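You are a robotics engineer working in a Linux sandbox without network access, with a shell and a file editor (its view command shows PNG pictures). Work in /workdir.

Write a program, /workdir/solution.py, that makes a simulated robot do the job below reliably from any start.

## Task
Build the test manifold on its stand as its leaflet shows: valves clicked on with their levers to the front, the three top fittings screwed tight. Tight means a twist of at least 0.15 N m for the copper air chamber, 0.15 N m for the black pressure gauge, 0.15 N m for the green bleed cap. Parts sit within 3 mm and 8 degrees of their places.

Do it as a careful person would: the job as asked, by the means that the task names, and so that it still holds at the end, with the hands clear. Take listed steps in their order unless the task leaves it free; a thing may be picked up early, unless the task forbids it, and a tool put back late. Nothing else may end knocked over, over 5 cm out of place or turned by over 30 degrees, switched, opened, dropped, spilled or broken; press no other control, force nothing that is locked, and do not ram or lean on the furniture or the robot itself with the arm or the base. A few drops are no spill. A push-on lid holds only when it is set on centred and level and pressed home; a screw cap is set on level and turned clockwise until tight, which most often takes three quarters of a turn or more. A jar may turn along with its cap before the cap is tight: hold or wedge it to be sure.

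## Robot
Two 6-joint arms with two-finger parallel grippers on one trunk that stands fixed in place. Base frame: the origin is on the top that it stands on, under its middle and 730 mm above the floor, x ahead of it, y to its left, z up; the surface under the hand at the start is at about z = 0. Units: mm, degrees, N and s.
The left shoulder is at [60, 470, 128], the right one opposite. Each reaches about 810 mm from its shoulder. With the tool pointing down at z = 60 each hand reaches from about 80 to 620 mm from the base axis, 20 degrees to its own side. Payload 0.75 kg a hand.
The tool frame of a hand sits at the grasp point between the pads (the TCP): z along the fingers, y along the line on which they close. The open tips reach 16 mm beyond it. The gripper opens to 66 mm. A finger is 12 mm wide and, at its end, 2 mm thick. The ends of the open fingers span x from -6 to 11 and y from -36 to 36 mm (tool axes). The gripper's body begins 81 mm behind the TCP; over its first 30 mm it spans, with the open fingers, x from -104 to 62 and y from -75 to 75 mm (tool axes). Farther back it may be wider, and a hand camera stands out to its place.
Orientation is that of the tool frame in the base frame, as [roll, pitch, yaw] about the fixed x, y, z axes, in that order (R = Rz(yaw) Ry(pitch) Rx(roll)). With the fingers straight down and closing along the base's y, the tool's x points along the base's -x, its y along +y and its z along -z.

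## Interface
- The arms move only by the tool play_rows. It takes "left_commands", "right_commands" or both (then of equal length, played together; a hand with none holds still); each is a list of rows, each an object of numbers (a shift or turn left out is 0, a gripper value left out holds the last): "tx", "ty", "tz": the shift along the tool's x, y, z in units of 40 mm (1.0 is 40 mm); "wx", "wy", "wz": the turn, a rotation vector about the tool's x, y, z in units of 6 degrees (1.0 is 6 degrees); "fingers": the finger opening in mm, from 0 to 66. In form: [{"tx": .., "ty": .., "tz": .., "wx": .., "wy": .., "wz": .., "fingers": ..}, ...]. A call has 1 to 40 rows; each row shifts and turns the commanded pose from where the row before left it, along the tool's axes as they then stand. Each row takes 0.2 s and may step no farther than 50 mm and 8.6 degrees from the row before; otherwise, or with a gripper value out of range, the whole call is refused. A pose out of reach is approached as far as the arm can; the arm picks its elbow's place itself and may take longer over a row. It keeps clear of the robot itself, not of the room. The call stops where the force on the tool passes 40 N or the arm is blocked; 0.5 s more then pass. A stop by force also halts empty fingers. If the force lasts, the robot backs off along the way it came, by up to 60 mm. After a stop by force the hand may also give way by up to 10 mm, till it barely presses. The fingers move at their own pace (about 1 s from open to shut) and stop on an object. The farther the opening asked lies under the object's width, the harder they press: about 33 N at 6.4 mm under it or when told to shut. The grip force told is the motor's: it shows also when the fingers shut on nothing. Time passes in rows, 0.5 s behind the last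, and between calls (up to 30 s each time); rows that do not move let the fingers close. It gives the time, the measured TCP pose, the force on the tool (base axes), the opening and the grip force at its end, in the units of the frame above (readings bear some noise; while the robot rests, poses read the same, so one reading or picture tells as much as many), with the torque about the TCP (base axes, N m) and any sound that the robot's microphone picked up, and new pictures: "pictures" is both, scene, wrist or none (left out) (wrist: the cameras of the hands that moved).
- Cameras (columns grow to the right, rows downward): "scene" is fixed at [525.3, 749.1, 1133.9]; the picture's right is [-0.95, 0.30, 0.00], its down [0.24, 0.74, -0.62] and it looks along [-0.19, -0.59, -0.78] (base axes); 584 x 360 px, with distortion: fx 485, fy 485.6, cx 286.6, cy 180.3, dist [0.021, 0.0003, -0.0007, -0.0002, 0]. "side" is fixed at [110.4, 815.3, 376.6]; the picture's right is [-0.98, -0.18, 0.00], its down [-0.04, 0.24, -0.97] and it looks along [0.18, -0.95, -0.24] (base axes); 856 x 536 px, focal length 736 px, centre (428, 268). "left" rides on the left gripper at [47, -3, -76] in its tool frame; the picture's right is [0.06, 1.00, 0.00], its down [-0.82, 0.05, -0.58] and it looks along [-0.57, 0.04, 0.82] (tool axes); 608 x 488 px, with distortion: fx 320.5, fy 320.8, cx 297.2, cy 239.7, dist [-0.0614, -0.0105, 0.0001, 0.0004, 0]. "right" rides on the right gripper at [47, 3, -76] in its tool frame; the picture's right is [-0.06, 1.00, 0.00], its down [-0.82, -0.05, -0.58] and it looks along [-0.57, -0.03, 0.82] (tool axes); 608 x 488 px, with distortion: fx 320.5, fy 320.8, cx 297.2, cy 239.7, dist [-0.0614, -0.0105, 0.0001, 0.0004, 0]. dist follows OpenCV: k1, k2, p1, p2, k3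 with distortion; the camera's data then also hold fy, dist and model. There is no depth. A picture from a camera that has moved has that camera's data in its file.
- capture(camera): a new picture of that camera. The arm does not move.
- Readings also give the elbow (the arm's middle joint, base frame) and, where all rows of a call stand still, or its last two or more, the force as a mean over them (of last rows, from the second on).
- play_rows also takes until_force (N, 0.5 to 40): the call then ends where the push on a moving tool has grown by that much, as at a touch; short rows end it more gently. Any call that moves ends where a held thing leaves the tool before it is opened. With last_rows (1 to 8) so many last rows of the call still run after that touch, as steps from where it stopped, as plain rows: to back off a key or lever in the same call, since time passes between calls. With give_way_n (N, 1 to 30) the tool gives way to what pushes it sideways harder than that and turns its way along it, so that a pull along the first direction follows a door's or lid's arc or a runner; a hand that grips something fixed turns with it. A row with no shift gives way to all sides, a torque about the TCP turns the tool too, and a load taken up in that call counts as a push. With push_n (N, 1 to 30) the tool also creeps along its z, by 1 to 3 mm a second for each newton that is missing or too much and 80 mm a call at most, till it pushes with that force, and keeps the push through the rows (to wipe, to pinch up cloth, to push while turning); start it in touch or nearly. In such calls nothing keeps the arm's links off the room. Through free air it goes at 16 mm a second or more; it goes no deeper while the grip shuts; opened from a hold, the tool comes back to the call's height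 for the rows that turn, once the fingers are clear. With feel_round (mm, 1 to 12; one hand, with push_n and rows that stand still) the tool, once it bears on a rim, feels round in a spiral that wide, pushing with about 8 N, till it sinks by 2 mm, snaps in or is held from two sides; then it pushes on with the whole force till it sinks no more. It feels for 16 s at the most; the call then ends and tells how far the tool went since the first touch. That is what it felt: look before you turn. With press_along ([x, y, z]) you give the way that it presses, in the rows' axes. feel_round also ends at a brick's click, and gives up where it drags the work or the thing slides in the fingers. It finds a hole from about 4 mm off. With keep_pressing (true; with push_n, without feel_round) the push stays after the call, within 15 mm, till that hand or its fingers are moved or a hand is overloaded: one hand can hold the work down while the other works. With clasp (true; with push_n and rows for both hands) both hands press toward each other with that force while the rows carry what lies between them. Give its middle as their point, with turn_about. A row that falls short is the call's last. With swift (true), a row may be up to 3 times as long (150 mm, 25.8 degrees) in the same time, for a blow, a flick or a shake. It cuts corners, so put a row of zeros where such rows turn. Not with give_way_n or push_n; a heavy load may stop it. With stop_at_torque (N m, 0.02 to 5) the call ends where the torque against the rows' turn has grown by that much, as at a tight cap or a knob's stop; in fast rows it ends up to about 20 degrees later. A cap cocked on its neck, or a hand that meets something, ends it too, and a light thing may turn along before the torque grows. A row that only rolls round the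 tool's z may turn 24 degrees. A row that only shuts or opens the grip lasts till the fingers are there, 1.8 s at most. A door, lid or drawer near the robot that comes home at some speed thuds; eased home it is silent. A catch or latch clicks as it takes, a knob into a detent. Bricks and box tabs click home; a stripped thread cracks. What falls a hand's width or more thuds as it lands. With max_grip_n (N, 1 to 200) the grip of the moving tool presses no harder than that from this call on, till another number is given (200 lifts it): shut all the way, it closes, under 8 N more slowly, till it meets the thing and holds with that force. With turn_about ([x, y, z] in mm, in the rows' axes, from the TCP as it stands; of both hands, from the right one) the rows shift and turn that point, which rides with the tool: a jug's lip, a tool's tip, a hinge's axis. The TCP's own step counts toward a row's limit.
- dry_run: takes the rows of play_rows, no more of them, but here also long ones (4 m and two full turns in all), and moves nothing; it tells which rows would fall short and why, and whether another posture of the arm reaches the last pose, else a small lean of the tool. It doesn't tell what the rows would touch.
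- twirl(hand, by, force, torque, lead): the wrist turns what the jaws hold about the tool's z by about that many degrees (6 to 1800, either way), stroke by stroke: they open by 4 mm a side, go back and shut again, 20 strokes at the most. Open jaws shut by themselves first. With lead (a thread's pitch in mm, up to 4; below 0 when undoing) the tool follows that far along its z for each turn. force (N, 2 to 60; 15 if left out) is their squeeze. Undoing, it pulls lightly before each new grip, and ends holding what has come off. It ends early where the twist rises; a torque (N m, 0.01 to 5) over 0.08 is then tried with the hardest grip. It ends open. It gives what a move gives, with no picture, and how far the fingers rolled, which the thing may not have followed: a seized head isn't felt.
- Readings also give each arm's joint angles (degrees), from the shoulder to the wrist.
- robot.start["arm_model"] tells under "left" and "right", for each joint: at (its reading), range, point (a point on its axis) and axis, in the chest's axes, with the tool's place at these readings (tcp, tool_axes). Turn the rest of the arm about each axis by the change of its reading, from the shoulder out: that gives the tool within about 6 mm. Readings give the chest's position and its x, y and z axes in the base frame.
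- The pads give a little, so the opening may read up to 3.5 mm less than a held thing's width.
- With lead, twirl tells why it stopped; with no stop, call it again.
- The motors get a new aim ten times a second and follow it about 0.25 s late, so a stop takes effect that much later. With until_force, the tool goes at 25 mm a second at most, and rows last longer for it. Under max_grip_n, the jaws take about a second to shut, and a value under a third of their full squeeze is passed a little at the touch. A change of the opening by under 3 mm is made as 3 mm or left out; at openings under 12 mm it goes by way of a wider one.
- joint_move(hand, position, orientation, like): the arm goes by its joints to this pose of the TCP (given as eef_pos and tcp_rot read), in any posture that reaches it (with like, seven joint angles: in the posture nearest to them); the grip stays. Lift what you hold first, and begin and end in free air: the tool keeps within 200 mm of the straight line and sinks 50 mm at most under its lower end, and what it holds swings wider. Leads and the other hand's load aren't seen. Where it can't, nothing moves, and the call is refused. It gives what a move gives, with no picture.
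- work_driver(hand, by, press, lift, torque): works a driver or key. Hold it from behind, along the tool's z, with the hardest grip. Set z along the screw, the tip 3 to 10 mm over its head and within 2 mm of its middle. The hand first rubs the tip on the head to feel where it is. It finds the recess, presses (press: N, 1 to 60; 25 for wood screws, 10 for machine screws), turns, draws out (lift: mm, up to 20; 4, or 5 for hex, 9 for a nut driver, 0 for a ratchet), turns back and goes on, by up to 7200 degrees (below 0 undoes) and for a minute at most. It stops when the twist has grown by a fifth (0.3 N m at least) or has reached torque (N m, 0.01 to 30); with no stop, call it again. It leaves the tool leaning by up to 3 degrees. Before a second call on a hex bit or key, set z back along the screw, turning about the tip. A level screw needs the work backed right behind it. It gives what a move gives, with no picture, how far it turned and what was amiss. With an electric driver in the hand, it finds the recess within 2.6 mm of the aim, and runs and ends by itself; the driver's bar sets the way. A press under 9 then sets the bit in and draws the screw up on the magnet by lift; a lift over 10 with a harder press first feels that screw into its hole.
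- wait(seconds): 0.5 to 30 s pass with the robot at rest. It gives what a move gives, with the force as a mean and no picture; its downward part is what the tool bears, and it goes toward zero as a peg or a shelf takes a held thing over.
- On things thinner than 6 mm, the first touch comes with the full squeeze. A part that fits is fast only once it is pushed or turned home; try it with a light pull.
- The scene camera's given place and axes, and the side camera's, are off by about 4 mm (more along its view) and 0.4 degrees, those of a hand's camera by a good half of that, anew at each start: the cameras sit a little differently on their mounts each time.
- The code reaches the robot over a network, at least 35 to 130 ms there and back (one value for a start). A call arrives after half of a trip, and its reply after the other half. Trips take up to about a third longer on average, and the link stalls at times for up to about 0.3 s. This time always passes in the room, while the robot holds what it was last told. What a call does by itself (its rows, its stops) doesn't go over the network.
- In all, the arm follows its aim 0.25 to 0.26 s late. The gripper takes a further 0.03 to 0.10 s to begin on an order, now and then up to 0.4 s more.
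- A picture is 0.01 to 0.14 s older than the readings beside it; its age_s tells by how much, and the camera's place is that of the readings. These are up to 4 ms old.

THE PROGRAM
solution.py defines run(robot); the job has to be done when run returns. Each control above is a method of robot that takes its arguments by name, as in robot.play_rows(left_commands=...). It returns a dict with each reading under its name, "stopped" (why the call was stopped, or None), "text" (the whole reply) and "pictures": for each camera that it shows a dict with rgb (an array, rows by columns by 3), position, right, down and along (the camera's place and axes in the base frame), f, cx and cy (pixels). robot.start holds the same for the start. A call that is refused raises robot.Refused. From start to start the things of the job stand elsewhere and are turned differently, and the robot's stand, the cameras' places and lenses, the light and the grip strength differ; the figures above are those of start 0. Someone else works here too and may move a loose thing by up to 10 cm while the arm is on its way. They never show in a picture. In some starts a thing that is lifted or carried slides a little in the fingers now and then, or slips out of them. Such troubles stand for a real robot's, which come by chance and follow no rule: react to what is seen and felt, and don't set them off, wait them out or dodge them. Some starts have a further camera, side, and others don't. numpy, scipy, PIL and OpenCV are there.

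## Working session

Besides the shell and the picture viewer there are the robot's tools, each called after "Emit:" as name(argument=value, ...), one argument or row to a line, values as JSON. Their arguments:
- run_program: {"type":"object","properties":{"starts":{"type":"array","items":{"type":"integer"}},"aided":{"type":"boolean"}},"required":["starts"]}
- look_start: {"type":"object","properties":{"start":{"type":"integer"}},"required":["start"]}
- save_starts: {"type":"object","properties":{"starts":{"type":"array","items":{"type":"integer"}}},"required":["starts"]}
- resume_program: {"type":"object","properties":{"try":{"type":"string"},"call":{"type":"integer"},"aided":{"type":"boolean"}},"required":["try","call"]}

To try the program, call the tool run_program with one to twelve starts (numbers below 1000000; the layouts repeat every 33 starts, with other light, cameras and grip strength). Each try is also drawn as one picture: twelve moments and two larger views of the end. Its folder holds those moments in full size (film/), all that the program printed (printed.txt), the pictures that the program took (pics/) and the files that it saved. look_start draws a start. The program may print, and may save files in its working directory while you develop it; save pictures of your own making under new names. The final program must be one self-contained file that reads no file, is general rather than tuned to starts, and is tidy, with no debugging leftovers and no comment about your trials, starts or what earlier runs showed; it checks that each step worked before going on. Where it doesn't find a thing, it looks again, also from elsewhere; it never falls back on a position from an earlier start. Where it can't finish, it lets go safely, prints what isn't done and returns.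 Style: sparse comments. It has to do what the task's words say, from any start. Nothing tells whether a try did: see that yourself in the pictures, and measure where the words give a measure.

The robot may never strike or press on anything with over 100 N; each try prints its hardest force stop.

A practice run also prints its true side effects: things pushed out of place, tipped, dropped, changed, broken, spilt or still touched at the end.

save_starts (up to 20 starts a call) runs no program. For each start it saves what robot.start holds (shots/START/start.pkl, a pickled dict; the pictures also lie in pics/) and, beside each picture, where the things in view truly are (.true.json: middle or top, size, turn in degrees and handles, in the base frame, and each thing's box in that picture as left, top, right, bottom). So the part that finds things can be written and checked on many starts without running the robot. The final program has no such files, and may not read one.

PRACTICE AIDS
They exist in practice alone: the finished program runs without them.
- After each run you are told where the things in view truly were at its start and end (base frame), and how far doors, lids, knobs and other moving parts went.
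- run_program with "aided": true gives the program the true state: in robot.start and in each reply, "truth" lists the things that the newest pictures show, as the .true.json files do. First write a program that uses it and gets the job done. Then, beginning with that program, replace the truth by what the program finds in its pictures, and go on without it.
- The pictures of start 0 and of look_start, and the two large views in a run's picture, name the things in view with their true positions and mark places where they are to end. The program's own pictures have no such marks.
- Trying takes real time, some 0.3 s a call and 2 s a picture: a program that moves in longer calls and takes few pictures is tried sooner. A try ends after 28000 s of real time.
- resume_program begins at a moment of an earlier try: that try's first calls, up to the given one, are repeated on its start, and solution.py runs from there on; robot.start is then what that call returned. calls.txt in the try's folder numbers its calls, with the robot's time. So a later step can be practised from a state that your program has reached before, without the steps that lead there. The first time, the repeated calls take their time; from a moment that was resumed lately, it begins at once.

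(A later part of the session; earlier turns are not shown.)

Emit:
run_program(
  starts=[33,34,35,36,37,39,40,41,42,43,45,46],
  aided=true,
)

```text
start 33: the program ran to its end; ended at 1685 s after 859 calls; force stops 0; side effects: none; picture: runs/033_start33/film.png
truly, at the start (base frame, mm): copper pipe middle [498.0, 239.0, 62.0], turned -81.0 degrees; copper pipe middle [443.0, 230.0, 62.0], turned -81.0 degrees; copper pipe middle [388.0, 220.0, 62.0], turned -81.0 degrees; foam pipe sleeve middle [174.0, 25.0, 27.0], turned 79.0 degrees; foam pipe sleeve middle [325.0, 137.0, 39.0], turned 22.0 degrees; brass header middle [332.0, -225.0, 44.0], turned 87.0 degrees; red shut-off valve middle [381.0, 143.0, 26.0], turned -135.0 degrees; yellow shut-off valve middle [174.0, 132.0, 14.0], turned -6.0 degrees; blue shut-off valve middle [495.0, 155.0, 47.0], turned -81.0 degrees; copper air chamber middle [560.0, -381.0, 14.0], turned 143.0 degrees; black pressure gauge middle [430.0, -406.0, 19.0], turned 121.0 degrees; green bleed cap middle [186.0, -380.0, 14.0], turned 79.0 degrees; pipe peg board middle [391.0, 180.0, 15.0], turned -81.0 degrees; fittings peg board middle [333.0, -322.0, 11.0], turned -79.0 degrees; blue touch-up pot middle [355.0, 375.0, 24.0], turned -90.0 degrees; owners label middle [470.0, 385.0, 75.0], turned -90.0 degrees
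truly, at the end (base frame, mm): copper pipe middle [359.0, -170.0, 130.0], turned 56.0 degrees; copper pipe middle [360.0, -90.0, 130.0], turned -123.0 degrees; copper pipe middle [360.0, -10.0, 130.0], turned -125.0 degrees; foam pipe sleeve middle [358.0, -170.0, 127.0], turned 41.0 degrees; foam pipe sleeve middle [360.0, -10.0, 127.0], turned 1.0 degrees; brass header middle [360.0, -90.0, 192.0], turned -90.0 degrees; red shut-off valve middle [354.0, -10.0, 65.0], turned -90.0 degrees; yellow shut-off valve middle [353.0, -90.0, 65.0], turned -91.0 degrees; blue shut-off valve middle [353.0, -170.0, 65.0], turned -92.0 degrees; copper air chamber middle [360.0, -10.0, 251.0], turned 33.0 degrees; black pressure gauge middle [360.0, -90.0, 231.0], turned 122.0 degrees; green bleed cap middle [359.0, -170.0, 226.0], turned 64.0 degrees; red key box middle [260.0, 375.0, 15.0], turned -87.0 degrees; blue touch-up pot middle [355.0, 375.0, 24.0], turned -90.0 degrees; yellow knob box middle [260.0, 465.0, 18.0], turned -87.0 degrees; fittings peg board middle [333.0, -322.0, 11.0], turned -79.0 degrees

start 34: the program ran to its end; ended at 1691 s after 836 calls; force stops 0; side effects: none; picture: runs/033_start34/film.png
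truly, at the start (base frame, mm): copper pipe middle [485.0, 135.0, 62.0], turned -90.0 degrees; copper pipe middle [429.0, 135.0, 62.0], turned -90.0 degrees; copper pipe middle [373.0, 135.0, 62.0], turned -90.0 degrees; foam pipe sleeve middle [498.0, 218.0, 27.0], turned 128.0 degrees; foam pipe sleeve middle [199.0, 82.0, 27.0], turned 0.0 degrees; brass header middle [215.0, -199.0, 38.0], turned -78.0 degrees; red shut-off valve middle [428.0, 52.0, 26.0], turned 116.0 degrees; yellow shut-off valve middle [268.0, 53.0, 47.0], turned -90.0 degrees; blue shut-off valve middle [535.0, 30.0, 18.0], turned -45.0 degrees; copper air chamber middle [505.0, -382.0, 25.0], turned 156.0 degrees; black pressure gauge middle [362.0, -492.0, 19.0], turned 14.0 degrees; green bleed cap middle [363.0, -371.0, 26.0], turned 59.0 degrees; pipe peg board middle [370.0, 95.0, 15.0], turned -90.0 degrees; blue touch-up pot middle [355.0, 325.0, 24.0], turned -90.0 degrees; owners label middle [470.0, 335.0, 75.0], turned -90.0 degrees; red key box middle [260.0, 325.0, 15.0], turned -87.0 degrees
truly, at the end (base frame, mm): copper pipe middle [360.0, -220.0, 130.0], turned 34.0 degrees; copper pipe middle [360.0, -140.0, 130.0], turned 46.0 degrees; copper pipe middle [360.0, -60.0, 130.0], turned -101.0 degrees; foam pipe sleeve middle [360.0, -220.0, 127.0], turned -158.0 degrees; foam pipe sleeve middle [360.0, -60.0, 127.0], turned -27.0 degrees; brass header middle [360.0, -140.0, 192.0], turned -90.0 degrees; red shut-off valve middle [354.0, -60.0, 65.0], turned -90.0 degrees; yellow shut-off valve middle [354.0, -140.0, 65.0], turned -91.0 degrees; blue shut-off valve middle [354.0, -220.0, 65.0], turned -90.0 degrees; copper air chamber middle [360.0, -60.0, 251.0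], turned -61.0 degrees; black pressure gauge middle [360.0, -140.0, 231.0], turned 102.0 degrees; green bleed cap middle [360.0, -220.0, 226.0], turned 96.0 degrees; red key box middle [260.0, 325.0, 15.0], turned -87.0 degrees; yellow knob box middle [260.0, 415.0, 18.0], turned -87.0 degrees; blue touch-up pot middle [355.0, 325.0, 24.0], turned -90.0 degrees; green touch-up pot middle [355.0, 415.0, 24.0], turned -90.0 degrees

start 35: the program ran to its end; ended at 1611 s after 784 calls; force stops 0; side effects: none; picture: runs/033_start35/film.png
truly, at the start (base frame, mm): copper pipe middle [360.0, 228.0, 62.0], turned -90.0 degrees; copper pipe middle [304.0, 228.0, 62.0], turned -90.0 degrees; copper pipe middle [248.0, 229.0, 62.0], turned -90.0 degrees; foam pipe sleeve middle [181.0, 288.0, 27.0], turned -119.0 degrees; foam pipe sleeve middle [221.0, -46.0, 27.0], turned -141.0 degrees; brass header middle [349.0, -214.0, 44.0], turned 178.0 degrees; red shut-off valve middle [237.0, 123.0, 26.0], turned -67.0 degrees; yellow shut-off valve middle [128.0, 105.0, 22.0], turned -99.0 degrees; blue shut-off valve middle [408.0, 145.0, 20.0], turned -44.0 degrees; copper air chamber middle [445.0, -98.0, 14.0], turned 30.0 degrees; black pressure gauge middle [282.0, -455.0, 19.0], turned -151.0 degrees; green bleed cap middle [198.0, -448.0, 14.0], turned 63.0 degrees; owners label middle [420.0, 385.0, 75.0], turned -90.0 degrees; label feeder middle [446.0, 385.0, 38.0], turned -90.0 degrees; blue touch-up pot middle [305.0, 375.0, 24.0], turned -90.0 degrees; green touch-up pot middle [305.0, 465.0, 24.0], turned -90.0 degrees
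truly, at the end (base frame, mm): copper pipe middle [310.0, -170.0, 130.0], turned -80.0 degrees; copper pipe middle [310.0, -90.0, 130.0], turned -105.0 degrees; copper pipe middle [310.0, -10.0, 130.0], turned -169.0 degrees; foam pipe sleeve middle [310.0, -170.0, 127.0], turned 1.0 degrees; foam pipe sleeve middle [310.0, -10.0, 127.0], turned -174.0 degrees; brass header middle [310.0, -90.0, 192.0], turned -90.0 degrees; red shut-off valve middle [304.0, -10.0, 65.0], turned -90.0 degrees; yellow shut-off valve middle [304.0, -90.0, 65.0], turned -91.0 degrees; blue shut-off valve middle [303.0, -170.0, 65.0], turned -91.0 degrees; copper air chamber middle [310.0, -10.0, 251.0], turned -173.0 degrees; black pressure gauge middle [310.0, -90.0, 231.0], turned -113.0 degrees; green bleed cap middle [309.0, -170.0, 226.0], turned 168.0 degrees; red key box middle [210.0, 375.0, 15.0], turned -87.0 degrees; blue touch-up pot middle [305.0, 375.0, 24.0], turned -90.0 degrees; owners label middle [420.0, 385.0, 75.0], turned -90.0 degrees; yellow knob box middle [210.0, 465.0, 18.0], turned -87.0 degrees

start 36: the program ran to its end; ended at 1983 s after 955 calls; force stops 0; side effects: none; picture: runs/033_start36/film.png
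truly, at the start (base frame, mm): copper pipe middle [490.0, 120.0, 62.0], turned -84.0 degrees; copper pipe middle [434.0, 115.0, 62.0], turned -84.0 degrees; copper pipe middle [379.0, 109.0, 62.0], turned -84.0 degrees; foam pipe sleeve middle [155.0, 103.0, 27.0], turned 58.0 degrees; foam pipe sleeve middle [488.0, -67.0, 27.0], turned 172.0 degrees; brass header middle [267.0, -568.0, 32.0], turned -54.0 degrees; red shut-off valve middle [348.0, 29.0, 26.0], turned 144.0 degrees; yellow shut-off valve middle [216.0, -18.0, 18.0], turned -148.0 degrees; blue shut-off valve middle [482.0, 37.0, 47.0], turned -84.0 degrees; copper air chamber middle [523.0, -125.0, 14.0], turned -127.0 degrees; black pressure gauge middle [241.0, -145.0, 19.0], turned 68.0 degrees; green bleed cap middle [496.0, -431.0, 26.0], turned 142.0 degrees; blue touch-up pot middle [355.0, 275.0, 24.0], turned -90.0 degrees; owners label middle [470.0, 285.0, 75.0], turned -90.0 degrees; red key box middle [260.0, 275.0, 15.0], turned -87.0 degrees; pipe peg board middle [380.0, 69.0, 15.0], turned -84.0 degrees
truly, at the end (base frame, mm): copper pipe middle [360.0, -270.0, 130.0], turned 33.0 degrees; copper pipe middle [360.0, -190.0, 130.0], turned 32.0 degrees; copper pipe middle [360.0, -110.0, 130.0], turned -94.0 degrees; foam pipe sleeve middle [360.0, -270.0, 127.0], turned -160.0 degrees; foam pipe sleeve middle [360.0, -109.0, 127.0], turned -178.0 degrees; brass header middle [360.0, -190.0, 192.0], turned -90.0 degrees; red shut-off valve middle [353.0, -110.0, 65.0], turned -89.0 degrees; yellow shut-off valve middle [354.0, -190.0, 65.0], turned -91.0 degrees; blue shut-off valve middle [354.0, -270.0, 65.0], turned -92.0 degrees; copper air chamber middle [360.0, -110.0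, 251.0], turned -87.0 degrees; black pressure gauge middle [360.0, -190.0, 231.0], turned 65.0 degrees; green bleed cap middle [360.0, -270.0, 226.0], turned -161.0 degrees; yellow knob box middle [260.0, 365.0, 18.0], turned -87.0 degrees; red key box middle [260.0, 275.0, 15.0], turned -87.0 degrees; green touch-up pot middle [355.0, 365.0, 24.0], turned -90.0 degrees; blue touch-up pot middle [355.0, 275.0, 24.0], turned -90.0 degrees

start 37: the program ran to its end; ended at 1570 s after 704 calls; force stops 0; side effects: none; picture: runs/033_start37/film.png
truly, at the start (base frame, mm): copper pipe middle [487.0, 110.0, 62.0], turned -86.0 degrees; copper pipe middle [431.0, 105.0, 62.0], turned -86.0 degrees; copper pipe middle [376.0, 101.0, 62.0], turned -86.0 degrees; foam pipe sleeve middle [176.0, -192.0, 27.0], turned -20.0 degrees; foam pipe sleeve middle [450.0, -142.0, 16.0], turned -94.0 degrees; brass header middle [408.0, -454.0, 44.0], turned -178.0 degrees; red shut-off valve middle [402.0, 21.0, 47.0], turned -86.0 degrees; yellow shut-off valve middle [207.0, 29.0, 19.0], turned 137.0 degrees; blue shut-off valve middle [477.0, 27.0, 47.0], turned -86.0 degrees; copper air chamber middle [265.0, -261.0, 14.0], turned -19.0 degrees; black pressure gauge middle [242.0, -198.0, 19.0], turned -123.0 degrees; green bleed cap middle [439.0, -210.0, 14.0], turned 101.0 degrees; fittings peg board middle [348.0, -445.0, 11.0], turned -82.0 degrees; pipe peg board middle [376.0, 61.0, 15.0], turned -86.0 degrees; leaflet middle [642.0, -182.0, 133.0], turned -90.0 degrees; red key box middle [260.0, 275.0, 15.0], turned -87.0 degrees
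truly, at the end (base frame, mm): copper pipe middle [360.0, -270.0, 130.0], turned 11.0 degrees; copper pipe middle [360.0, -190.0, 130.0], turned -102.0 degrees; copper pipe middle [360.0, -110.0, 130.0], turned -103.0 degrees; foam pipe sleeve middle [360.0, -270.0, 127.0], turned -55.0 degrees; foam pipe sleeve middle [360.0, -110.0, 127.0], turned -161.0 degrees; brass header middle [360.0, -190.0, 192.0], turned -90.0 degrees; red shut-off valve middle [354.0, -110.0, 65.0], turned -92.0 degrees; yellow shut-off valve middle [354.0, -190.0, 65.0], turned -91.0 degrees; blue shut-off valve middle [353.0, -270.0, 65.0], turned -91.0 degrees; copper air chamber middle [359.0, -110.0, 251.0], turned -14.0 degrees; black pressure gauge middle [359.0, -190.0, 231.0], turned 70.0 degrees; green bleed cap middle [360.0, -270.0, 226.0], turned 35.0 degrees; yellow knob box middle [260.0, 365.0, 18.0], turned -87.0 degrees; red key box middle [260.0, 275.0, 15.0], turned -87.0 degrees; green touch-up pot middle [355.0, 365.0, 24.0], turned -90.0 degrees; blue touch-up pot middle [355.0, 275.0, 24.0], turned -90.0 degrees

start 39: the program ran to its end; ended at 1497 s after 722 calls; force stops 0; side effects: none; picture: runs/033_start39/film.png
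truly, at the start (base frame, mm): copper pipe middle [512.0, 182.0, 62.0], turned -97.0 degrees; copper pipe middle [457.0, 189.0, 62.0], turned -97.0 degrees; copper pipe middle [401.0, 196.0, 62.0], turned -97.0 degrees; foam pipe sleeve middle [455.0, -15.0, 27.0], turned -26.0 degrees; foam pipe sleeve middle [180.0, 85.0, 27.0], turned -178.0 degrees; brass header middle [384.0, -212.0, 38.0], turned -143.0 degrees; red shut-off valve middle [411.0, 112.0, 47.0], turned -97.0 degrees; yellow shut-off valve middle [337.0, 105.0, 26.0], turned -38.0 degrees; blue shut-off valve middle [486.0, 103.0, 47.0], turned -97.0 degrees; copper air chamber middle [383.0, -396.0, 25.0], turned 73.0 degrees; black pressure gauge middle [247.0, -42.0, 19.0], turned -162.0 degrees; green bleed cap middle [510.0, -330.0, 26.0], turned -172.0 degrees; pipe peg board middle [393.0, 157.0, 15.0], turned -97.0 degrees; blue touch-up pot middle [355.0, 375.0, 24.0], turned -90.0 degrees; owners label middle [470.0, 385.0, 75.0], turned -90.0 degrees; fittings peg board middle [378.0, -339.0, 11.0], turned -88.0 degrees
truly, at the end (base frame, mm): copper pipe middle [360.0, -170.0, 130.0], turned 56.0 degrees; copper pipe middle [360.0, -90.0, 130.0], turned -140.0 degrees; copper pipe middle [360.0, -10.0, 130.0], turned -124.0 degrees; foam pipe sleeve middle [360.0, -10.0, 127.0], turned -67.0 degrees; foam pipe sleeve middle [360.0, -170.0, 127.0], turned 142.0 degrees; brass header middle [360.0, -90.0, 192.0], turned -90.0 degrees; red shut-off valve middle [354.0, -10.0, 65.0], turned -89.0 degrees; yellow shut-off valve middle [354.0, -90.0, 65.0], turned -91.0 degrees; blue shut-off valve middle [353.0, -170.0, 65.0], turned -90.0 degrees; copper air chamber middle [360.0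, -10.0, 251.0], turned -111.0 degrees; black pressure gauge middle [360.0, -90.0, 231.0], turned -126.0 degrees; green bleed cap middle [360.0, -170.0, 226.0], turned -86.0 degrees; red key box middle [260.0, 375.0, 15.0], turned -87.0 degrees; blue touch-up pot middle [355.0, 375.0, 24.0], turned -90.0 degrees; yellow knob box middle [260.0, 465.0, 18.0], turned -87.0 degrees; green touch-up pot middle [355.0, 465.0, 24.0], turned -90.0 degrees

start 40: the program ran to its end; ended at 1607 s after 776 calls; force stops 0; side effects: none; picture: runs/033_start40/film.png
truly, at the start (base frame, mm): copper pipe middle [497.0, 213.0, 62.0], turned -79.0 degrees; copper pipe middle [442.0, 202.0, 62.0], turned -79.0 degrees; copper pipe middle [387.0, 191.0, 62.0], turned -79.0 degrees; foam pipe sleeve middle [221.0, -83.0, 27.0], turned -138.0 degrees; foam pipe sleeve middle [487.0, -39.0, 27.0], turned 78.0 degrees; brass header middle [318.0, -235.0, 44.0], turned -157.0 degrees; red shut-off valve middle [423.0, 114.0, 47.0], turned -79.0 degrees; yellow shut-off valve middle [145.0, 104.0, 14.0], turned 176.0 degrees; blue shut-off valve middle [496.0, 129.0, 47.0], turned -79.0 degrees; copper air chamber middle [454.0, -441.0, 19.0], turned -16.0 degrees; black pressure gauge middle [536.0, -401.0, 19.0], turned -109.0 degrees; green bleed cap middle [526.0, -299.0, 14.0], turned -47.0 degrees; pipe peg board middle [392.0, 151.0, 15.0], turned -79.0 degrees; fittings peg board middle [368.0, -340.0, 11.0], turned -89.0 degrees; blue touch-up pot middle [355.0, 375.0, 24.0], turned -90.0 degrees; owners label middle [470.0, 385.0, 75.0], turned -90.0 degrees
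truly, at the end (base frame, mm): copper pipe middle [360.0, -170.0, 130.0], turned 12.0 degrees; copper pipe middle [360.0, -90.0, 130.0], turned -101.0 degrees; copper pipe middle [360.0, -10.0, 130.0], turned -102.0 degrees; foam pipe sleeve middle [360.0, -170.0, 127.0], turned -157.0 degrees; foam pipe sleeve middle [360.0, -10.0, 127.0], turned 57.0 degrees; brass header middle [360.0, -90.0, 192.0], turned -90.0 degrees; red shut-off valve middle [353.0, -10.0, 65.0], turned -90.0 degrees; yellow shut-off valve middle [354.0, -90.0, 65.0], turned -89.0 degrees; blue shut-off valve middle [353.0, -170.0, 65.0], turned -91.0 degrees; copper air chamber middle [359.0, -10.0, 251.0], turned -144.0 degrees; black pressure gauge middle [360.0, -90.0, 231.0], turned -150.0 degrees; green bleed cap middle [360.0, -170.0, 226.0], turned -28.0 degrees; red key box middle [260.0, 375.0, 15.0], turned -87.0 degrees; blue touch-up pot middle [355.0, 375.0, 24.0], turned -90.0 degrees; yellow knob box middle [260.0, 465.0, 18.0], turned -87.0 degrees; green touch-up pot middle [355.0, 465.0, 24.0], turned -90.0 degrees

start 41: the program ran to its end; ended at 1610 s after 786 calls; force stops 0; side effects: none; picture: runs/033_start41/film.png
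truly, at the start (base frame, mm): copper pipe middle [485.0, 108.0, 62.0], turned -103.0 degrees; copper pipe middle [431.0, 121.0, 62.0], turned -103.0 degrees; copper pipe middle [376.0, 133.0, 62.0], turned -103.0 degrees; foam pipe sleeve middle [316.0, -40.0, 16.0], turned -168.0 degrees; foam pipe sleeve middle [195.0, -41.0, 27.0], turned -116.0 degrees; brass header middle [201.0, -197.0, 32.0], turned -176.0 degrees; red shut-off valve middle [378.0, 49.0, 47.0], turned -103.0 degrees; yellow shut-off valve middle [256.0, 77.0, 47.0], turned -103.0 degrees; blue shut-off valve middle [473.0, 52.0, 26.0], turned -175.0 degrees; copper air chamber middle [368.0, -368.0, 14.0], turned -85.0 degrees; black pressure gauge middle [476.0, -412.0, 31.0], turned -56.0 degrees; green bleed cap middle [171.0, -255.0, 14.0], turned -168.0 degrees; pipe peg board middle [364.0, 95.0, 15.0], turned -103.0 degrees; red key box middle [260.0, 275.0, 15.0], turned -87.0 degrees; blue touch-up pot middle [355.0, 275.0, 24.0], turned -90.0 degrees; fittings peg board middle [359.0, -460.0, 11.0], turned -84.0 degrees
truly, at the end (base frame, mm): copper pipe middle [359.0, -270.0, 130.0], turned 35.0 degrees; copper pipe middle [360.0, -190.0, 130.0], turned 34.0 degrees; copper pipe middle [360.0, -110.0, 130.0], turned -126.0 degrees; foam pipe sleeve middle [360.0, -110.0, 127.0], turned 97.0 degrees; foam pipe sleeve middle [359.0, -270.0, 127.0], turned -138.0 degrees; brass header middle [359.0, -190.0, 192.0], turned -90.0 degrees; red shut-off valve middle [354.0, -110.0, 65.0], turned -91.0 degrees; yellow shut-off valve middle [354.0, -190.0, 65.0], turned -90.0 degrees; blue shut-off valve middle [353.0, -270.0, 65.0], turned -90.0 degrees; copper air chamber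 middle [359.0, -110.0, 251.0], turned -69.0 degrees; black pressure gauge middle [359.0, -190.0, 231.0], turned -57.0 degrees; green bleed cap middle [358.0, -270.0, 226.0], turned -162.0 degrees; yellow knob box middle [260.0, 365.0, 18.0], turned -87.0 degrees; red key box middle [260.0, 275.0, 15.0], turned -87.0 degrees; green touch-up pot middle [355.0, 365.0, 24.0], turned -90.0 degrees; blue touch-up pot middle [355.0, 275.0, 24.0], turned -90.0 degrees

start 42: the program ran to its end; ended at 1612 s after 793 calls; force stops 0; side effects: none; picture: runs/033_start42/film.png
truly, at the start (base frame, mm): copper pipe middle [435.0, 185.0, 62.0], turned -90.0 degrees; copper pipe middle [379.0, 185.0, 62.0], turned -90.0 degrees; copper pipe middle [323.0, 185.0, 62.0], turned -90.0 degrees; foam pipe sleeve middle [289.0, 273.0, 27.0], turned -115.0 degrees; foam pipe sleeve middle [404.0, -105.0, 16.0], turned 99.0 degrees; brass header middle [453.0, -177.0, 32.0], turned -96.0 degrees; red shut-off valve middle [328.0, 74.0, 26.0], turned -137.0 degrees; yellow shut-off valve middle [120.0, 119.0, 14.0], turned 55.0 degrees; blue shut-off valve middle [418.0, 103.0, 47.0], turned -90.0 degrees; copper air chamber middle [289.0, -284.0, 26.0], turned -8.0 degrees; black pressure gauge middle [375.0, -354.0, 31.0], turned 70.0 degrees; green bleed cap middle [172.0, -300.0, 26.0], turned -72.0 degrees; pipe peg board middle [320.0, 145.0, 15.0], turned -90.0 degrees; fittings peg board middle [313.0, -342.0, 11.0], turned -92.0 degrees; owners label middle [420.0, 385.0, 75.0], turned -90.0 degrees; blue touch-up pot middle [305.0, 375.0, 24.0], turned -90.0 degrees
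truly, at the end (base frame, mm): copper pipe middle [310.0, -170.0, 130.0], turned -146.0 degrees; copper pipe middle [310.0, -90.0, 130.0], turned -103.0 degrees; copper pipe middle [310.0, -10.0, 130.0], turned -125.0 degrees; foam pipe sleeve middle [309.0, -170.0, 127.0], turned -175.0 degrees; foam pipe sleeve middle [310.0, -10.0, 127.0], turned 23.0 degrees; brass header middle [310.0, -90.0, 192.0], turned -90.0 degrees; red shut-off valve middle [304.0, -10.0, 65.0], turned -89.0 degrees; yellow shut-off valve middle [304.0, -90.0, 65.0], turned -91.0 degrees; blue shut-off valve middle [303.0, -170.0, 65.0], turned -90.0 degrees; copper air chamber middle [310.0, -10.0, 251.0], turned -167.0 degrees; black pressure gauge middle [310.0, -90.0, 231.0], turned -175.0 degrees; green bleed cap middle [309.0, -170.0, 226.0], turned 39.0 degrees; red key box middle [210.0, 375.0, 15.0], turned -87.0 degrees; blue touch-up pot middle [305.0, 375.0, 24.0], turned -90.0 degrees; owners label middle [420.0, 385.0, 75.0], turned -90.0 degrees; yellow knob box middle [210.0, 465.0, 18.0], turned -87.0 degrees

start 43: the program ran to its end; ended at 1534 s after 763 calls; force stops 0; side effects: none; picture: runs/033_start43/film.png
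truly, at the start (base frame, mm): copper pipe middle [504.0, 169.0, 62.0], turned -93.0 degrees; copper pipe middle [448.0, 172.0, 62.0], turned -93.0 degrees; copper pipe middle [392.0, 174.0, 62.0], turned -93.0 degrees; foam pipe sleeve middle [172.0, 41.0, 27.0], turned 141.0 degrees; foam pipe sleeve middle [257.0, 215.0, 39.0], turned 80.0 degrees; brass header middle [452.0, -74.0, 32.0], turned -75.0 degrees; red shut-off valve middle [331.0, 103.0, 26.0], turned -177.0 degrees; yellow shut-off valve middle [177.0, 128.0, 14.0], turned 85.0 degrees; blue shut-off valve middle [483.0, 88.0, 47.0], turned -93.0 degrees; copper air chamber middle [134.0, -266.0, 18.0], turned 124.0 degrees; black pressure gauge middle [270.0, -50.0, 19.0], turned 45.0 degrees; green bleed cap middle [170.0, -115.0, 14.0], turned 89.0 degrees; pipe peg board middle [387.0, 135.0, 15.0], turned -93.0 degrees; blue touch-up pot middle [355.0, 375.0, 24.0], turned -90.0 degrees; fittings peg board middle [291.0, -347.0, 11.0], turned -104.0 degrees; red key box middle [260.0, 375.0, 15.0], turned -87.0 degrees
truly, at the end (base frame, mm): copper pipe middle [360.0, -170.0, 130.0], turned 34.0 degrees; copper pipe middle [360.0, -90.0, 130.0], turned -121.0 degrees; copper pipe middle [360.0, -10.0, 130.0], turned -102.0 degrees; foam pipe sleeve middle [360.0, -10.0, 127.0], turned 113.0 degrees; foam pipe sleeve middle [359.0, -170.0, 127.0], turned 44.0 degrees; brass header middle [360.0, -90.0, 192.0], turned -90.0 degrees; red shut-off valve middle [354.0, -10.0, 65.0], turned -90.0 degrees; yellow shut-off valve middle [354.0, -90.0, 65.0], turned -91.0 degrees; blue shut-off valve middle [353.0, -170.0, 65.0], turned -90.0 degrees; copper air chamber middle [360.0, -10.0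, 251.0], turned -113.0 degrees; black pressure gauge middle [360.0, -90.0, 231.0], turned -148.0 degrees; green bleed cap middle [360.0, -170.0, 226.0], turned 106.0 degrees; red key box middle [260.0, 375.0, 15.0], turned -87.0 degrees; fittings peg board middle [291.0, -347.0, 11.0], turned -104.0 degrees; blue touch-up pot middle [355.0, 375.0, 24.0], turned -90.0 degrees; yellow knob box middle [260.0, 465.0, 18.0], turned -87.0 degrees

start 45: the program ran to its end; ended at 1005 s after 548 calls; force stops 0; side effects: none; picture: runs/033_start45/film.png
truly, at the start (base frame, mm): copper pipe middle [442.0, 232.0, 62.0], turned -90.0 degrees; copper pipe middle [386.0, 233.0, 62.0], turned -90.0 degrees; copper pipe middle [330.0, 233.0, 62.0], turned -90.0 degrees; foam pipe sleeve middle [454.0, 21.0, 27.0], turned 138.0 degrees; foam pipe sleeve middle [181.0, -88.0, 27.0], turned -67.0 degrees; brass header middle [389.0, -231.0, 23.0], turned -128.0 degrees; red shut-off valve middle [350.0, 151.0, 47.0], turned -90.0 degrees; yellow shut-off valve middle [120.0, 99.0, 14.0], turned 113.0 degrees; blue shut-off valve middle [390.0, 154.0, 26.0], turned 139.0 degrees; copper air chamber middle [193.0, -210.0, 14.0], turned 4.0 degrees; black pressure gauge middle [335.0, -381.0, 31.0], turned -15.0 degrees; green bleed cap middle [473.0, -103.0, 14.0], turned -128.0 degrees; pipe peg board middle [327.0, 193.0, 15.0], turned -90.0 degrees; fittings peg board middle [320.0, -326.0, 11.0], turned -90.0 degrees; owners label middle [420.0, 385.0, 75.0], turned -90.0 degrees; blue touch-up pot middle [305.0, 375.0, 24.0], turned -90.0 degrees
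truly, at the end (base frame, mm): copper pipe middle [310.0, -169.0, 130.0], turned 56.0 degrees; copper pipe middle [310.0, -91.0, 130.0], turned -120.0 degrees; copper pipe middle [310.0, -10.0, 130.0], turned -75.0 degrees; foam pipe sleeve middle [311.0, -9.0, 127.0], turned 115.0 degrees; foam pipe sleeve middle [311.0, -169.0, 127.0], turned -74.0 degrees; brass header middle [174.0, -29.0, 32.0], turned 90.0 degrees; red shut-off valve middle [303.0, -10.0, 65.0], turned -89.0 degrees; yellow shut-off valve middle [304.0, -90.0, 65.0], turned -89.0 degrees; blue shut-off valve middle [304.0, -170.0, 65.0], turned -90.0 degrees; copper air chamber middle [193.0, -210.0, 14.0], turned 4.0 degrees; black pressure gauge middle [335.0, -381.0, 31.0], turned -15.0 degrees; green bleed cap middle [473.0, -103.0, 14.0], turned -128.0 degrees; red key box middle [210.0, 375.0, 15.0], turned -87.0 degrees; blue touch-up pot middle [305.0, 375.0, 24.0], turned -90.0 degrees; owners label middle [420.0, 385.0, 75.0], turned -90.0 degrees; yellow knob box middle [210.0, 465.0, 18.0], turned -87.0 degrees
Stopped: the header is not seen in the hand

start 46: the program ran to its end; ended at 1186 s after 581 calls; force stops 0; side effects: none; picture: runs/033_start46/film.png
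truly, at the start (base frame, mm): copper pipe middle [474.0, 198.0, 62.0], turned -88.0 degrees; copper pipe middle [418.0, 196.0, 62.0], turned -88.0 degrees; copper pipe middle [362.0, 194.0, 62.0], turned -88.0 degrees; foam pipe sleeve middle [289.0, 273.0, 27.0], turned 140.0 degrees; foam pipe sleeve middle [165.0, -58.0, 27.0], turned 157.0 degrees; brass header middle [204.0, -287.0, 39.0], turned 179.0 degrees; red shut-off valve middle [337.0, 118.0, 26.0], turned -157.0 degrees; yellow shut-off valve middle [147.0, 114.0, 14.0], turned 125.0 degrees; blue shut-off valve middle [461.0, 115.0, 47.0], turned -88.0 degrees; copper air chamber middle [411.0, -229.0, 18.0], turned 65.0 degrees; black pressure gauge middle [227.0, -427.0, 25.0], turned -49.0 degrees; green bleed cap middle [354.0, -121.0, 26.0], turned -87.0 degrees; owners label middle [470.0, 385.0, 75.0], turned -90.0 degrees; pipe peg board middle [360.0, 153.0, 15.0], turned -88.0 degrees; blue touch-up pot middle [355.0, 375.0, 24.0], turned -90.0 degrees; label feeder middle [496.0, 385.0, 38.0], turned -90.0 degrees
truly, at the end (base frame, mm): 
Stopped: the sleeve 2 is not seen in the hand
```

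```bash
cd /workdir; for s in 33 34 35 36 37 39 40 41 42 43; do echo "== $s: $(grep -c 'no thread' runs/033_start$s/log.txt) flips"; grep -E '^(TROUBLE|CRASH|STOPPED)' runs/033_start$s/log.txt | cut -c1-150; done; echo; grep -E '^(TROUBLE|CRASH|STOPPED|END)|pick|spot|onward|grip|gone|best|photo|vs|entered|no thread' <(awk '/checkpoint step8/{f=1} f' runs/033_start45/log.txt) | cut -c1-170 | head -48
```

```text
== 33: 1 flips
== 34: 0 flips
TROUBLE Trouble('things have moved') call 105 ['install', 'set_on', 'fetch', 'take']
TROUBLE Trouble('the yellow is not in its place') call 144 ['install', 'inspect']
TROUBLE Trouble('the sleeve 2 is not seen in the hand') call 423 ['install', 'set_on', 'fetch', 'hand_over']
== 35: 0 flips
TROUBLE Trouble('the red is not in its place') call 112 ['install', 'inspect']
TROUBLE Trouble('the sleeve 2 slipped out') call 413 ['install', 'set_on', 'fetch', 'hand_over', 'go', 'check']
== 36: 1 flips
TROUBLE Trouble('the right hand met something') call 45 ['put_aside', 'fetch', 'take', 'settle']
TROUBLE Trouble('the red is not in its place') call 124 ['install', 'inspect']
TROUBLE Trouble('the right hand met something') call 237 ['install', 'set_on', 'fetch', 'take', 'settle']
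TROUBLE Trouble('the sleeve 2 is not where it was') call 466 ['install', 'set_on', 'fetch', 'take', 'confirm']
== 37: 0 flips
TROUBLE Trouble('the chamber slipped out') call 590 ['install', 'set_on', 'fetch', 'hand_over', 'go', 'check']
TROUBLE Trouble('the chamber slipped out') call 611 ['install', 'set_on', 'fetch', 'hand_over', 'go', 'check']
== 39: 0 flips
TROUBLE Trouble('the cap is not where it was') call 487 ['install', 'set_on', 'fetch', 'take', 'confirm']
== 40: 0 flips
TROUBLE Trouble('the yellow is not in its place') call 131 ['install', 'inspect']
TROUBLE Trouble('the gauge is not where it was') call 578 ['install', 'set_on', 'fetch', 'take', 'confirm']
== 41: 0 flips
TROUBLE Trouble('out of reach') call 434 ['install', 'set_on', 'enter', 'peck', 'push', 'joints_at']
== 42: 0 flips
TROUBLE Trouble('the red is not in its place') call 87 ['install', 'inspect']
TROUBLE Trouble('the pipe 3 slipped out') call 285 ['install', 'set_on', 'hover', 'go', 'check']
TROUBLE Trouble('the pipe 3 has slid in the fingers') call 308 ['install', 'set_on', 'fetch', 'hand_over']
TROUBLE Trouble('out of reach') call 707 ['install', 'set_on', 'enter', 'lift', 'slide']
== 43: 0 flips
TROUBLE Trouble('the left hand met something') call 150 ['install', 'set_on', 'prepare', 'put_aside', 'fetch', 'take', 'settle']

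  photo 63 review call 390 yellow 0.84/133/0.6 blue 0.90/83/0.7 pipe1 0.80/27/0.5 pipe2 0.91/63/0.6 pipe3 0.92/36/1.1 sleeve1 0.88/61/0.6 sleeve2 0.88/66/0.9
  photo 64 review call 390 yellow 0.85/132/0.4 blue 0.89/101/0.2 pipe1 0.86/35/1.3 pipe2 0.87/60/0.4 pipe3 0.99/27/1.1 sleeve1 0.90/66/0.9 sleeve2 0.84/59/1.0
  pick header 2.54 right (13.1, -23, -90, 0, 18)
  photo 65 sight call 393 header 0.66/174/0.5
  grip header 26.2 26.7 30.6
  photo 66 load call 400 header 0.66/84/0.4
    vs header [ 0.5 -0.8 -0.4] 
  onward 2.25 (12.8, 0, -120, 0, 0) [ -0.05   8.72 -21.45] [-0.   -1.    0.01]
  photo 67 load call 402 header 0.57/85/0.6
    vs header [ 0.3  0.7 -1.5] 
  photo 68 load call 404 header 0.69/120/1.3
    vs header [ 0.8 -0.2 -0.9] 
  photo 69 load call 406 header 0.69/114/0.3
    vs header [-0.1  0.1 -0.7] 
  grip header 25.6 26.7 30.6
  photo 70 load call 413 header 0.68/165/1.2
    vs header [ 0.1  0.1 -1.3] 
  photo 71 load call 414 header 0.55/98/0.9
    vs header [ 0.6  0.1 -1.2] 
  onward 1.19 None [-2.6   0.3  10.19] [ 0.5  -0.02 -0.87]
  photo 72 load call 419 header 0.38/100/1.6
    vs header [ 0.1 -0.1 -1.1] 
  photo 73 load call 420 header 0.36/101/0.8
    vs header [ 0.1 -0.2 -0.8] 
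TROUBLE Trouble('the header is not seen in the hand') call 420 ['install', 'set_on', 'enter']
  photo 74 load call 424 header 0.35/101/0.7
    vs header [-0.7 -0.3 -0.8] 
  onward 1.18 None [-2.6   0.3  10.19] [ 0.5  -0.02 -0.87]
  photo 75 load call 428 header 0.39/100/0.6
    vs header [-0.4  0.5 -0.5] 
  photo 76 load call 429 header 0.33/103/1.0
    vs header [-0.4  0.4 -0.2] 
TROUBLE Trouble('the header is not seen in the hand') call 429 ['install', 'set_on', 'enter']
  photo 77 review call 435 yellow 0.88/96/0.6 blue 0.93/91/1.1 pipe1 0.81/21/0.2 pipe2 0.88/55/0.2 pipe3 0.89/27/0.7 sleeve1 0.68/45/0.4 sleeve2 0.99/62/0.6
    vs header [-0.3 -0.1 -0.3] 
  photo 78 review call 435 yellow 0.80/101/0.5 blue 0.96/94/0.7 pipe1 1.00/21/0.6 pipe2 0.66/56/0.2 pipe3 0.83/27/0.8 sleeve1 0.70/44/0.4 sleeve2 0.93/63/0.9
    vs header [-0.3 -0.1 -0.3] 
  photo 79 load call 436 header 0.30/100/0.6
    vs header [-0.4 -0.1 -0.1] 
  onward 1.18 None [-2.59  0.29 10.19] [ 0.5  -0.02 -0.87]
  photo 80 load call 441 header 0.33/103/0.7
    vs header [-0.6  0.4 -0.7] 
  photo 81 load call 442 header 0.36/101/0.4
    vs header [-0.5  0.2 -0.4] 
TROUBLE Trouble('the header is not seen in the hand') call 442 ['install', 'set_on', 'enter']
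  photo 82 load call 445 header 0.35/101/0.6
    vs header [-0.9 -0.  -0.6] 
  onward 1.18 None [-2.59  0.29 10.19] [ 0.5  -0.02 -0.87]
```

```bash
cd /workdir; grep -E '^(TROUBLE|CRASH|STOPPED|END|checkpoint s)|pick|spot|onward|grip|gone|best|photo|vs|entered|no thread' <(awk '/checkpoint step6/{f=1} f' runs/033_start46/log.txt) | cut -c1-170 | head -70
```

```text
checkpoint step6 403 849.4 real 1248 cpu 125
  pick sleeve 2 0.16 right (16.8, -15, 165, 0)
  photo 67 sight call 405 sleeve2 0.95/70/0.9
  grip sleeve 2 33.6 26.6 4.2
  photo 68 load call 415 sleeve2 0.97/80/1.8
  onward 0.06 None [  0.18   0.15 -26.67] [-0.25 -0.01  0.97]
  photo 69 load call 420 pipe1 0.93/54/0.5 pipe2 0.93/45/0.7 pipe3 0.98/42/1.7 red 0.76/106/1.6 yellow 0.77/79/0.6 blue 0.80/65/0.4 sleeve2 0.00/49/0.2
  photo 70 load call 421 pipe1 0.89/18/0.6 red 0.91/51/0.9 sleeve2 0.84/93/0.6
  photo 71 load call 422 pipe1 0.94/53/0.3 pipe2 0.99/45/0.3 pipe3 0.99/42/0.3 red 0.78/107/1.0 yellow 0.77/79/0.4 blue 0.79/65/0.5 sleeve2 0.00/49/0.1
  photo 72 load call 423 pipe1 0.92/18/0.3 red 0.92/50/0.3 sleeve2 0.84/114/1.6
TROUBLE Trouble('the sleeve 2 is not seen in the hand') call 423 ['install', 'set_on', 'enter']
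  photo 73 load call 426 sleeve2 0.84/114/0.6
  onward 0.06 None [ -1.5   -0.06 -25.43] [-0.24 -0.02  0.97]
  photo 74 load call 432 pipe1 0.95/53/0.2 pipe2 0.97/44/0.5 pipe3 0.99/42/0.5 red 0.75/108/0.9 yellow 0.75/83/0.6 blue 0.79/63/0.3 sleeve2 0.00/47/0.4
  photo 75 load call 433 pipe1 0.82/14/0.4 red 0.91/81/0.5 sleeve2 0.85/99/0.5
  photo 76 load call 434 pipe1 0.95/53/0.3 pipe2 0.92/44/0.4 pipe3 0.99/43/0.4 red 0.76/108/0.7 yellow 0.78/82/0.4 blue 0.76/63/0.3 sleeve2 0.00/47/0.4
  photo 77 load call 435 pipe1 0.87/15/0.0 red 0.93/80/0.7 sleeve2 0.91/106/1.3
TROUBLE Trouble('the sleeve 2 is not seen in the hand') call 435 ['install', 'set_on', 'enter']
  photo 78 review call 441 stand 0.40/180/0.7 red 0.86/86/0.4 yellow 0.83/78/1.0 blue 0.85/77/0.6 pipe1 0.91/59/0.4 pipe2 0.88/56/0.6 pipe3 0.97/51/2.4
  photo 79 review call 441 stand 0.38/166/1.0 red 0.87/114/1.5 yellow 0.67/102/0.4 blue 0.83/81/0.6 pipe1 0.89/62/0.7 pipe2 0.81/55/0.9 pipe3 0.92/47/0.2
  photo 80 load call 442 sleeve2 0.82/113/1.6
  onward 0.05 None [ -1.1   -0.09 -25.63] [-0.24 -0.02  0.97]
TROUBLE Trouble('the left arm was stopped: True') call 443 ['install', 'set_on', 'hover', 'park', 'go', 'check']
  photo 81 load call 446 sleeve2 0.87/113/0.8
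  onward 0.06 None [ -1.63  -0.14 -25.35] [-0.24 -0.02  0.97]
  photo 82 load call 452 pipe1 0.93/54/0.2 pipe2 0.95/46/0.7 pipe3 0.99/41/0.2 red 0.80/106/0.7 yellow 0.80/79/0.2 blue 0.83/65/0.3 sleeve2 0.00/61/0.1
  photo 83 load call 453 pipe1 0.88/17/0.9 red 0.95/64/0.5 sleeve2 0.84/99/0.3
  photo 84 load call 454 pipe1 0.93/54/0.3 pipe2 0.91/46/0.3 pipe3 0.99/41/0.2 red 0.75/105/0.6 yellow 0.76/79/0.3 blue 0.77/66/0.2 sleeve2 0.00/63/0.1
  photo 85 load call 455 pipe1 0.70/17/0.5 red 0.91/64/0.4 sleeve2 0.83/100/0.2
TROUBLE Trouble('the sleeve 2 is not seen in the hand') call 455 ['install', 'set_on', 'enter']
  photo 86 load call 458 sleeve2 0.82/100/0.1
  onward 0.11 None [ -2.18  -0.19 -25.09] [-0.22 -0.01  0.97]
  photo 87 load call 464 pipe1 0.93/53/0.1 pipe2 1.00/44/0.4 pipe3 0.98/39/0.4 red 0.73/108/0.5 yellow 0.75/80/0.3 blue 0.78/61/0.4 sleeve2 0.00/47/0.2
  photo 88 load call 465 pipe1 0.83/13/0.2 red 0.95/84/0.2 sleeve2 0.83/99/0.1
  photo 89 load call 466 pipe1 0.93/53/0.3 pipe2 0.96/44/0.3 pipe3 0.98/39/0.5 red 0.73/108/0.5 yellow 0.77/80/0.4 blue 0.77/61/0.2 sleeve2 0.00/47/0.2
  photo 90 load call 467 pipe1 0.83/13/0.2 red 0.94/83/0.2 sleeve2 0.84/99/0.0
TROUBLE Trouble('the sleeve 2 is not seen in the hand') call 467 ['install', 'set_on', 'enter']
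  photo 91 review call 473 stand 0.39/180/0.4 red 0.84/85/0.4 yellow 0.83/78/0.5 blue 0.87/77/0.5 pipe1 0.93/60/0.5 pipe2 0.90/56/0.6 pipe3 0.99/52/2.4
  photo 92 review call 473 stand 0.40/165/0.7 red 0.91/112/1.1 yellow 0.67/102/0.5 blue 0.83/80/0.6 pipe1 0.87/62/0.7 pipe2 0.82/56/0.9 pipe3 0.94/47/0.2
  photo 93 load call 474 sleeve2 0.82/99/0.1
  onward 0.1 None [ -2.12  -0.18 -25.1 ] [-0.23 -0.01  0.97]
  photo 94 load call 480 pipe1 0.92/54/0.4 pipe2 0.95/46/0.2 pipe3 0.99/41/0.6 red 0.79/109/0.4 yellow 0.73/82/0.4 blue 0.76/65/0.2 sleeve2 0.00/47/0.2
  photo 95 load call 481 pipe1 0.83/15/0.7 red 0.98/74/0.6 sleeve2 0.92/107/1.4
  photo 96 load call 482 pipe1 0.90/54/0.8 pipe2 0.97/46/0.7 pipe3 0.99/41/1.2 red 0.78/109/0.5 yellow 0.71/82/1.0 blue 0.78/65/0.3 sleeve2 0.00/48/0.3
  photo 97 load call 483 pipe1 0.89/16/0.8 red 1.00/74/0.7 sleeve2 0.89/106/0.4
TROUBLE Trouble('the sleeve 2 is not seen in the hand') call 483 ['install', 'set_on', 'enter']
  photo 98 load call 487 sleeve2 0.90/107/0.1
  onward 0.06 None [  0.34   0.02 -26.78] [-0.26 -0.02  0.97]
  photo 99 load call 493 pipe1 0.94/53/0.4 pipe2 0.97/44/0.3 pipe3 0.97/39/0.2 red 0.74/108/0.8 yellow 0.78/81/0.1 blue 0.79/65/0.3 sleeve2 0.00/48/0.1
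  photo 100 load call 494 pipe1 0.77/18/0.6 red 0.94/61/0.4 sleeve2 0.86/113/1.5
  photo 101 load call 495 pipe1 0.91/53/0.3 pipe2 0.94/44/0.3 pipe3 0.98/39/0.1 red 0.77/108/0.6 yellow 0.75/81/0.3 blue 0.78/65/0.4 sleeve2 0.00/47/0.4
  photo 102 load call 496 pipe1 0.78/18/0.4 red 0.94/59/0.2 sleeve2 0.84/99/0.4
TROUBLE Trouble('the sleeve 2 is not seen in the hand') call 496 ['install', 'set_on', 'enter']
  photo 103 load call 499 sleeve2 0.82/99/0.1
  onward 0.1 None [ -2.12  -0.15 -25.14] [-0.23 -0.01  0.97]
  photo 104 load call 505 pipe1 0.95/54/0.3 pipe2 0.98/46/0.3 pipe3 0.99/41/0.1 red 0.75/108/0.4 yellow 0.75/83/0.3 blue 0.79/64/0.3 sleeve2 0.00/46/0.4
  photo 105 load call 506 pipe1 0.85/11/0.3 red 0.95/89/0.4 sleeve2 0.84/100/0.1
  photo 106 load call 507 pipe1 0.94/54/0.5 pipe2 1.00/46/0.3 pipe3 0.99/41/0.1 red 0.71/108/0.3 yellow 0.73/82/0.2 blue 0.76/64/0.3 sleeve2 0.00/46/0.4
  photo 107 load call 508 pipe1 0.79/10/0.2 red 0.95/90/0.7 sleeve2 0.84/100/0.0
TROUBLE Trouble('the sleeve 2 is not seen in the hand') call 508 ['install', 'set_on', 'enter']
  photo 108 review call 515 stand 0.39/180/0.5 red 0.88/86/0.4 yellow 0.80/77/0.4 blue 0.90/77/0.4 pipe1 0.91/59/0.4 pipe2 0.87/54/0.6 pipe3 0.96/51/2.3
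  photo 109 review call 515 stand 0.37/164/0.4 red 0.92/112/0.8 yellow 0.69/103/0.4 blue 0.85/80/0.5 pipe1 0.88/62/0.7 pipe2 0.90/57/0.9 pipe3 0.95/48/0.3
  photo 110 load call 516 sleeve2 0.82/99/0.1
  onward 0.09 None [ -2.03  -0.14 -25.13] [-0.23 -0.01  0.97]
  photo 111 load call 522 pipe1 0.92/53/0.4 pipe2 0.99/46/0.8 pipe3 0.98/40/0.3 red 0.76/106/0.4 yellow 0.79/79/0.3 blue 0.74/67/0.4 sleeve2 0.00/60/0.3
  photo 112 load call 523 pipe1 0.89/14/0.8 red 0.97/81/0.7 sleeve2 0.83/99/0.1
  photo 113 load call 524 pipe1 0.93/53/0.4 pipe2 1.00/46/0.4 pipe3 0.98/41/0.1 red 0.82/106/0.6 yellow 0.78/79/0.2 blue 0.79/66/0.2 sleeve2 0.00/60/0.2
  photo 114 load call 525 pipe1 0.90/14/0.4 red 0.95/81/0.4 sleeve2 0.82/99/0.1
TROUBLE Trouble('the sleeve 2 is not seen in the hand') call 525 ['install', 'set_on', 'enter']
  photo 115 load call 529 sleeve2 0.82/99/0.0
```

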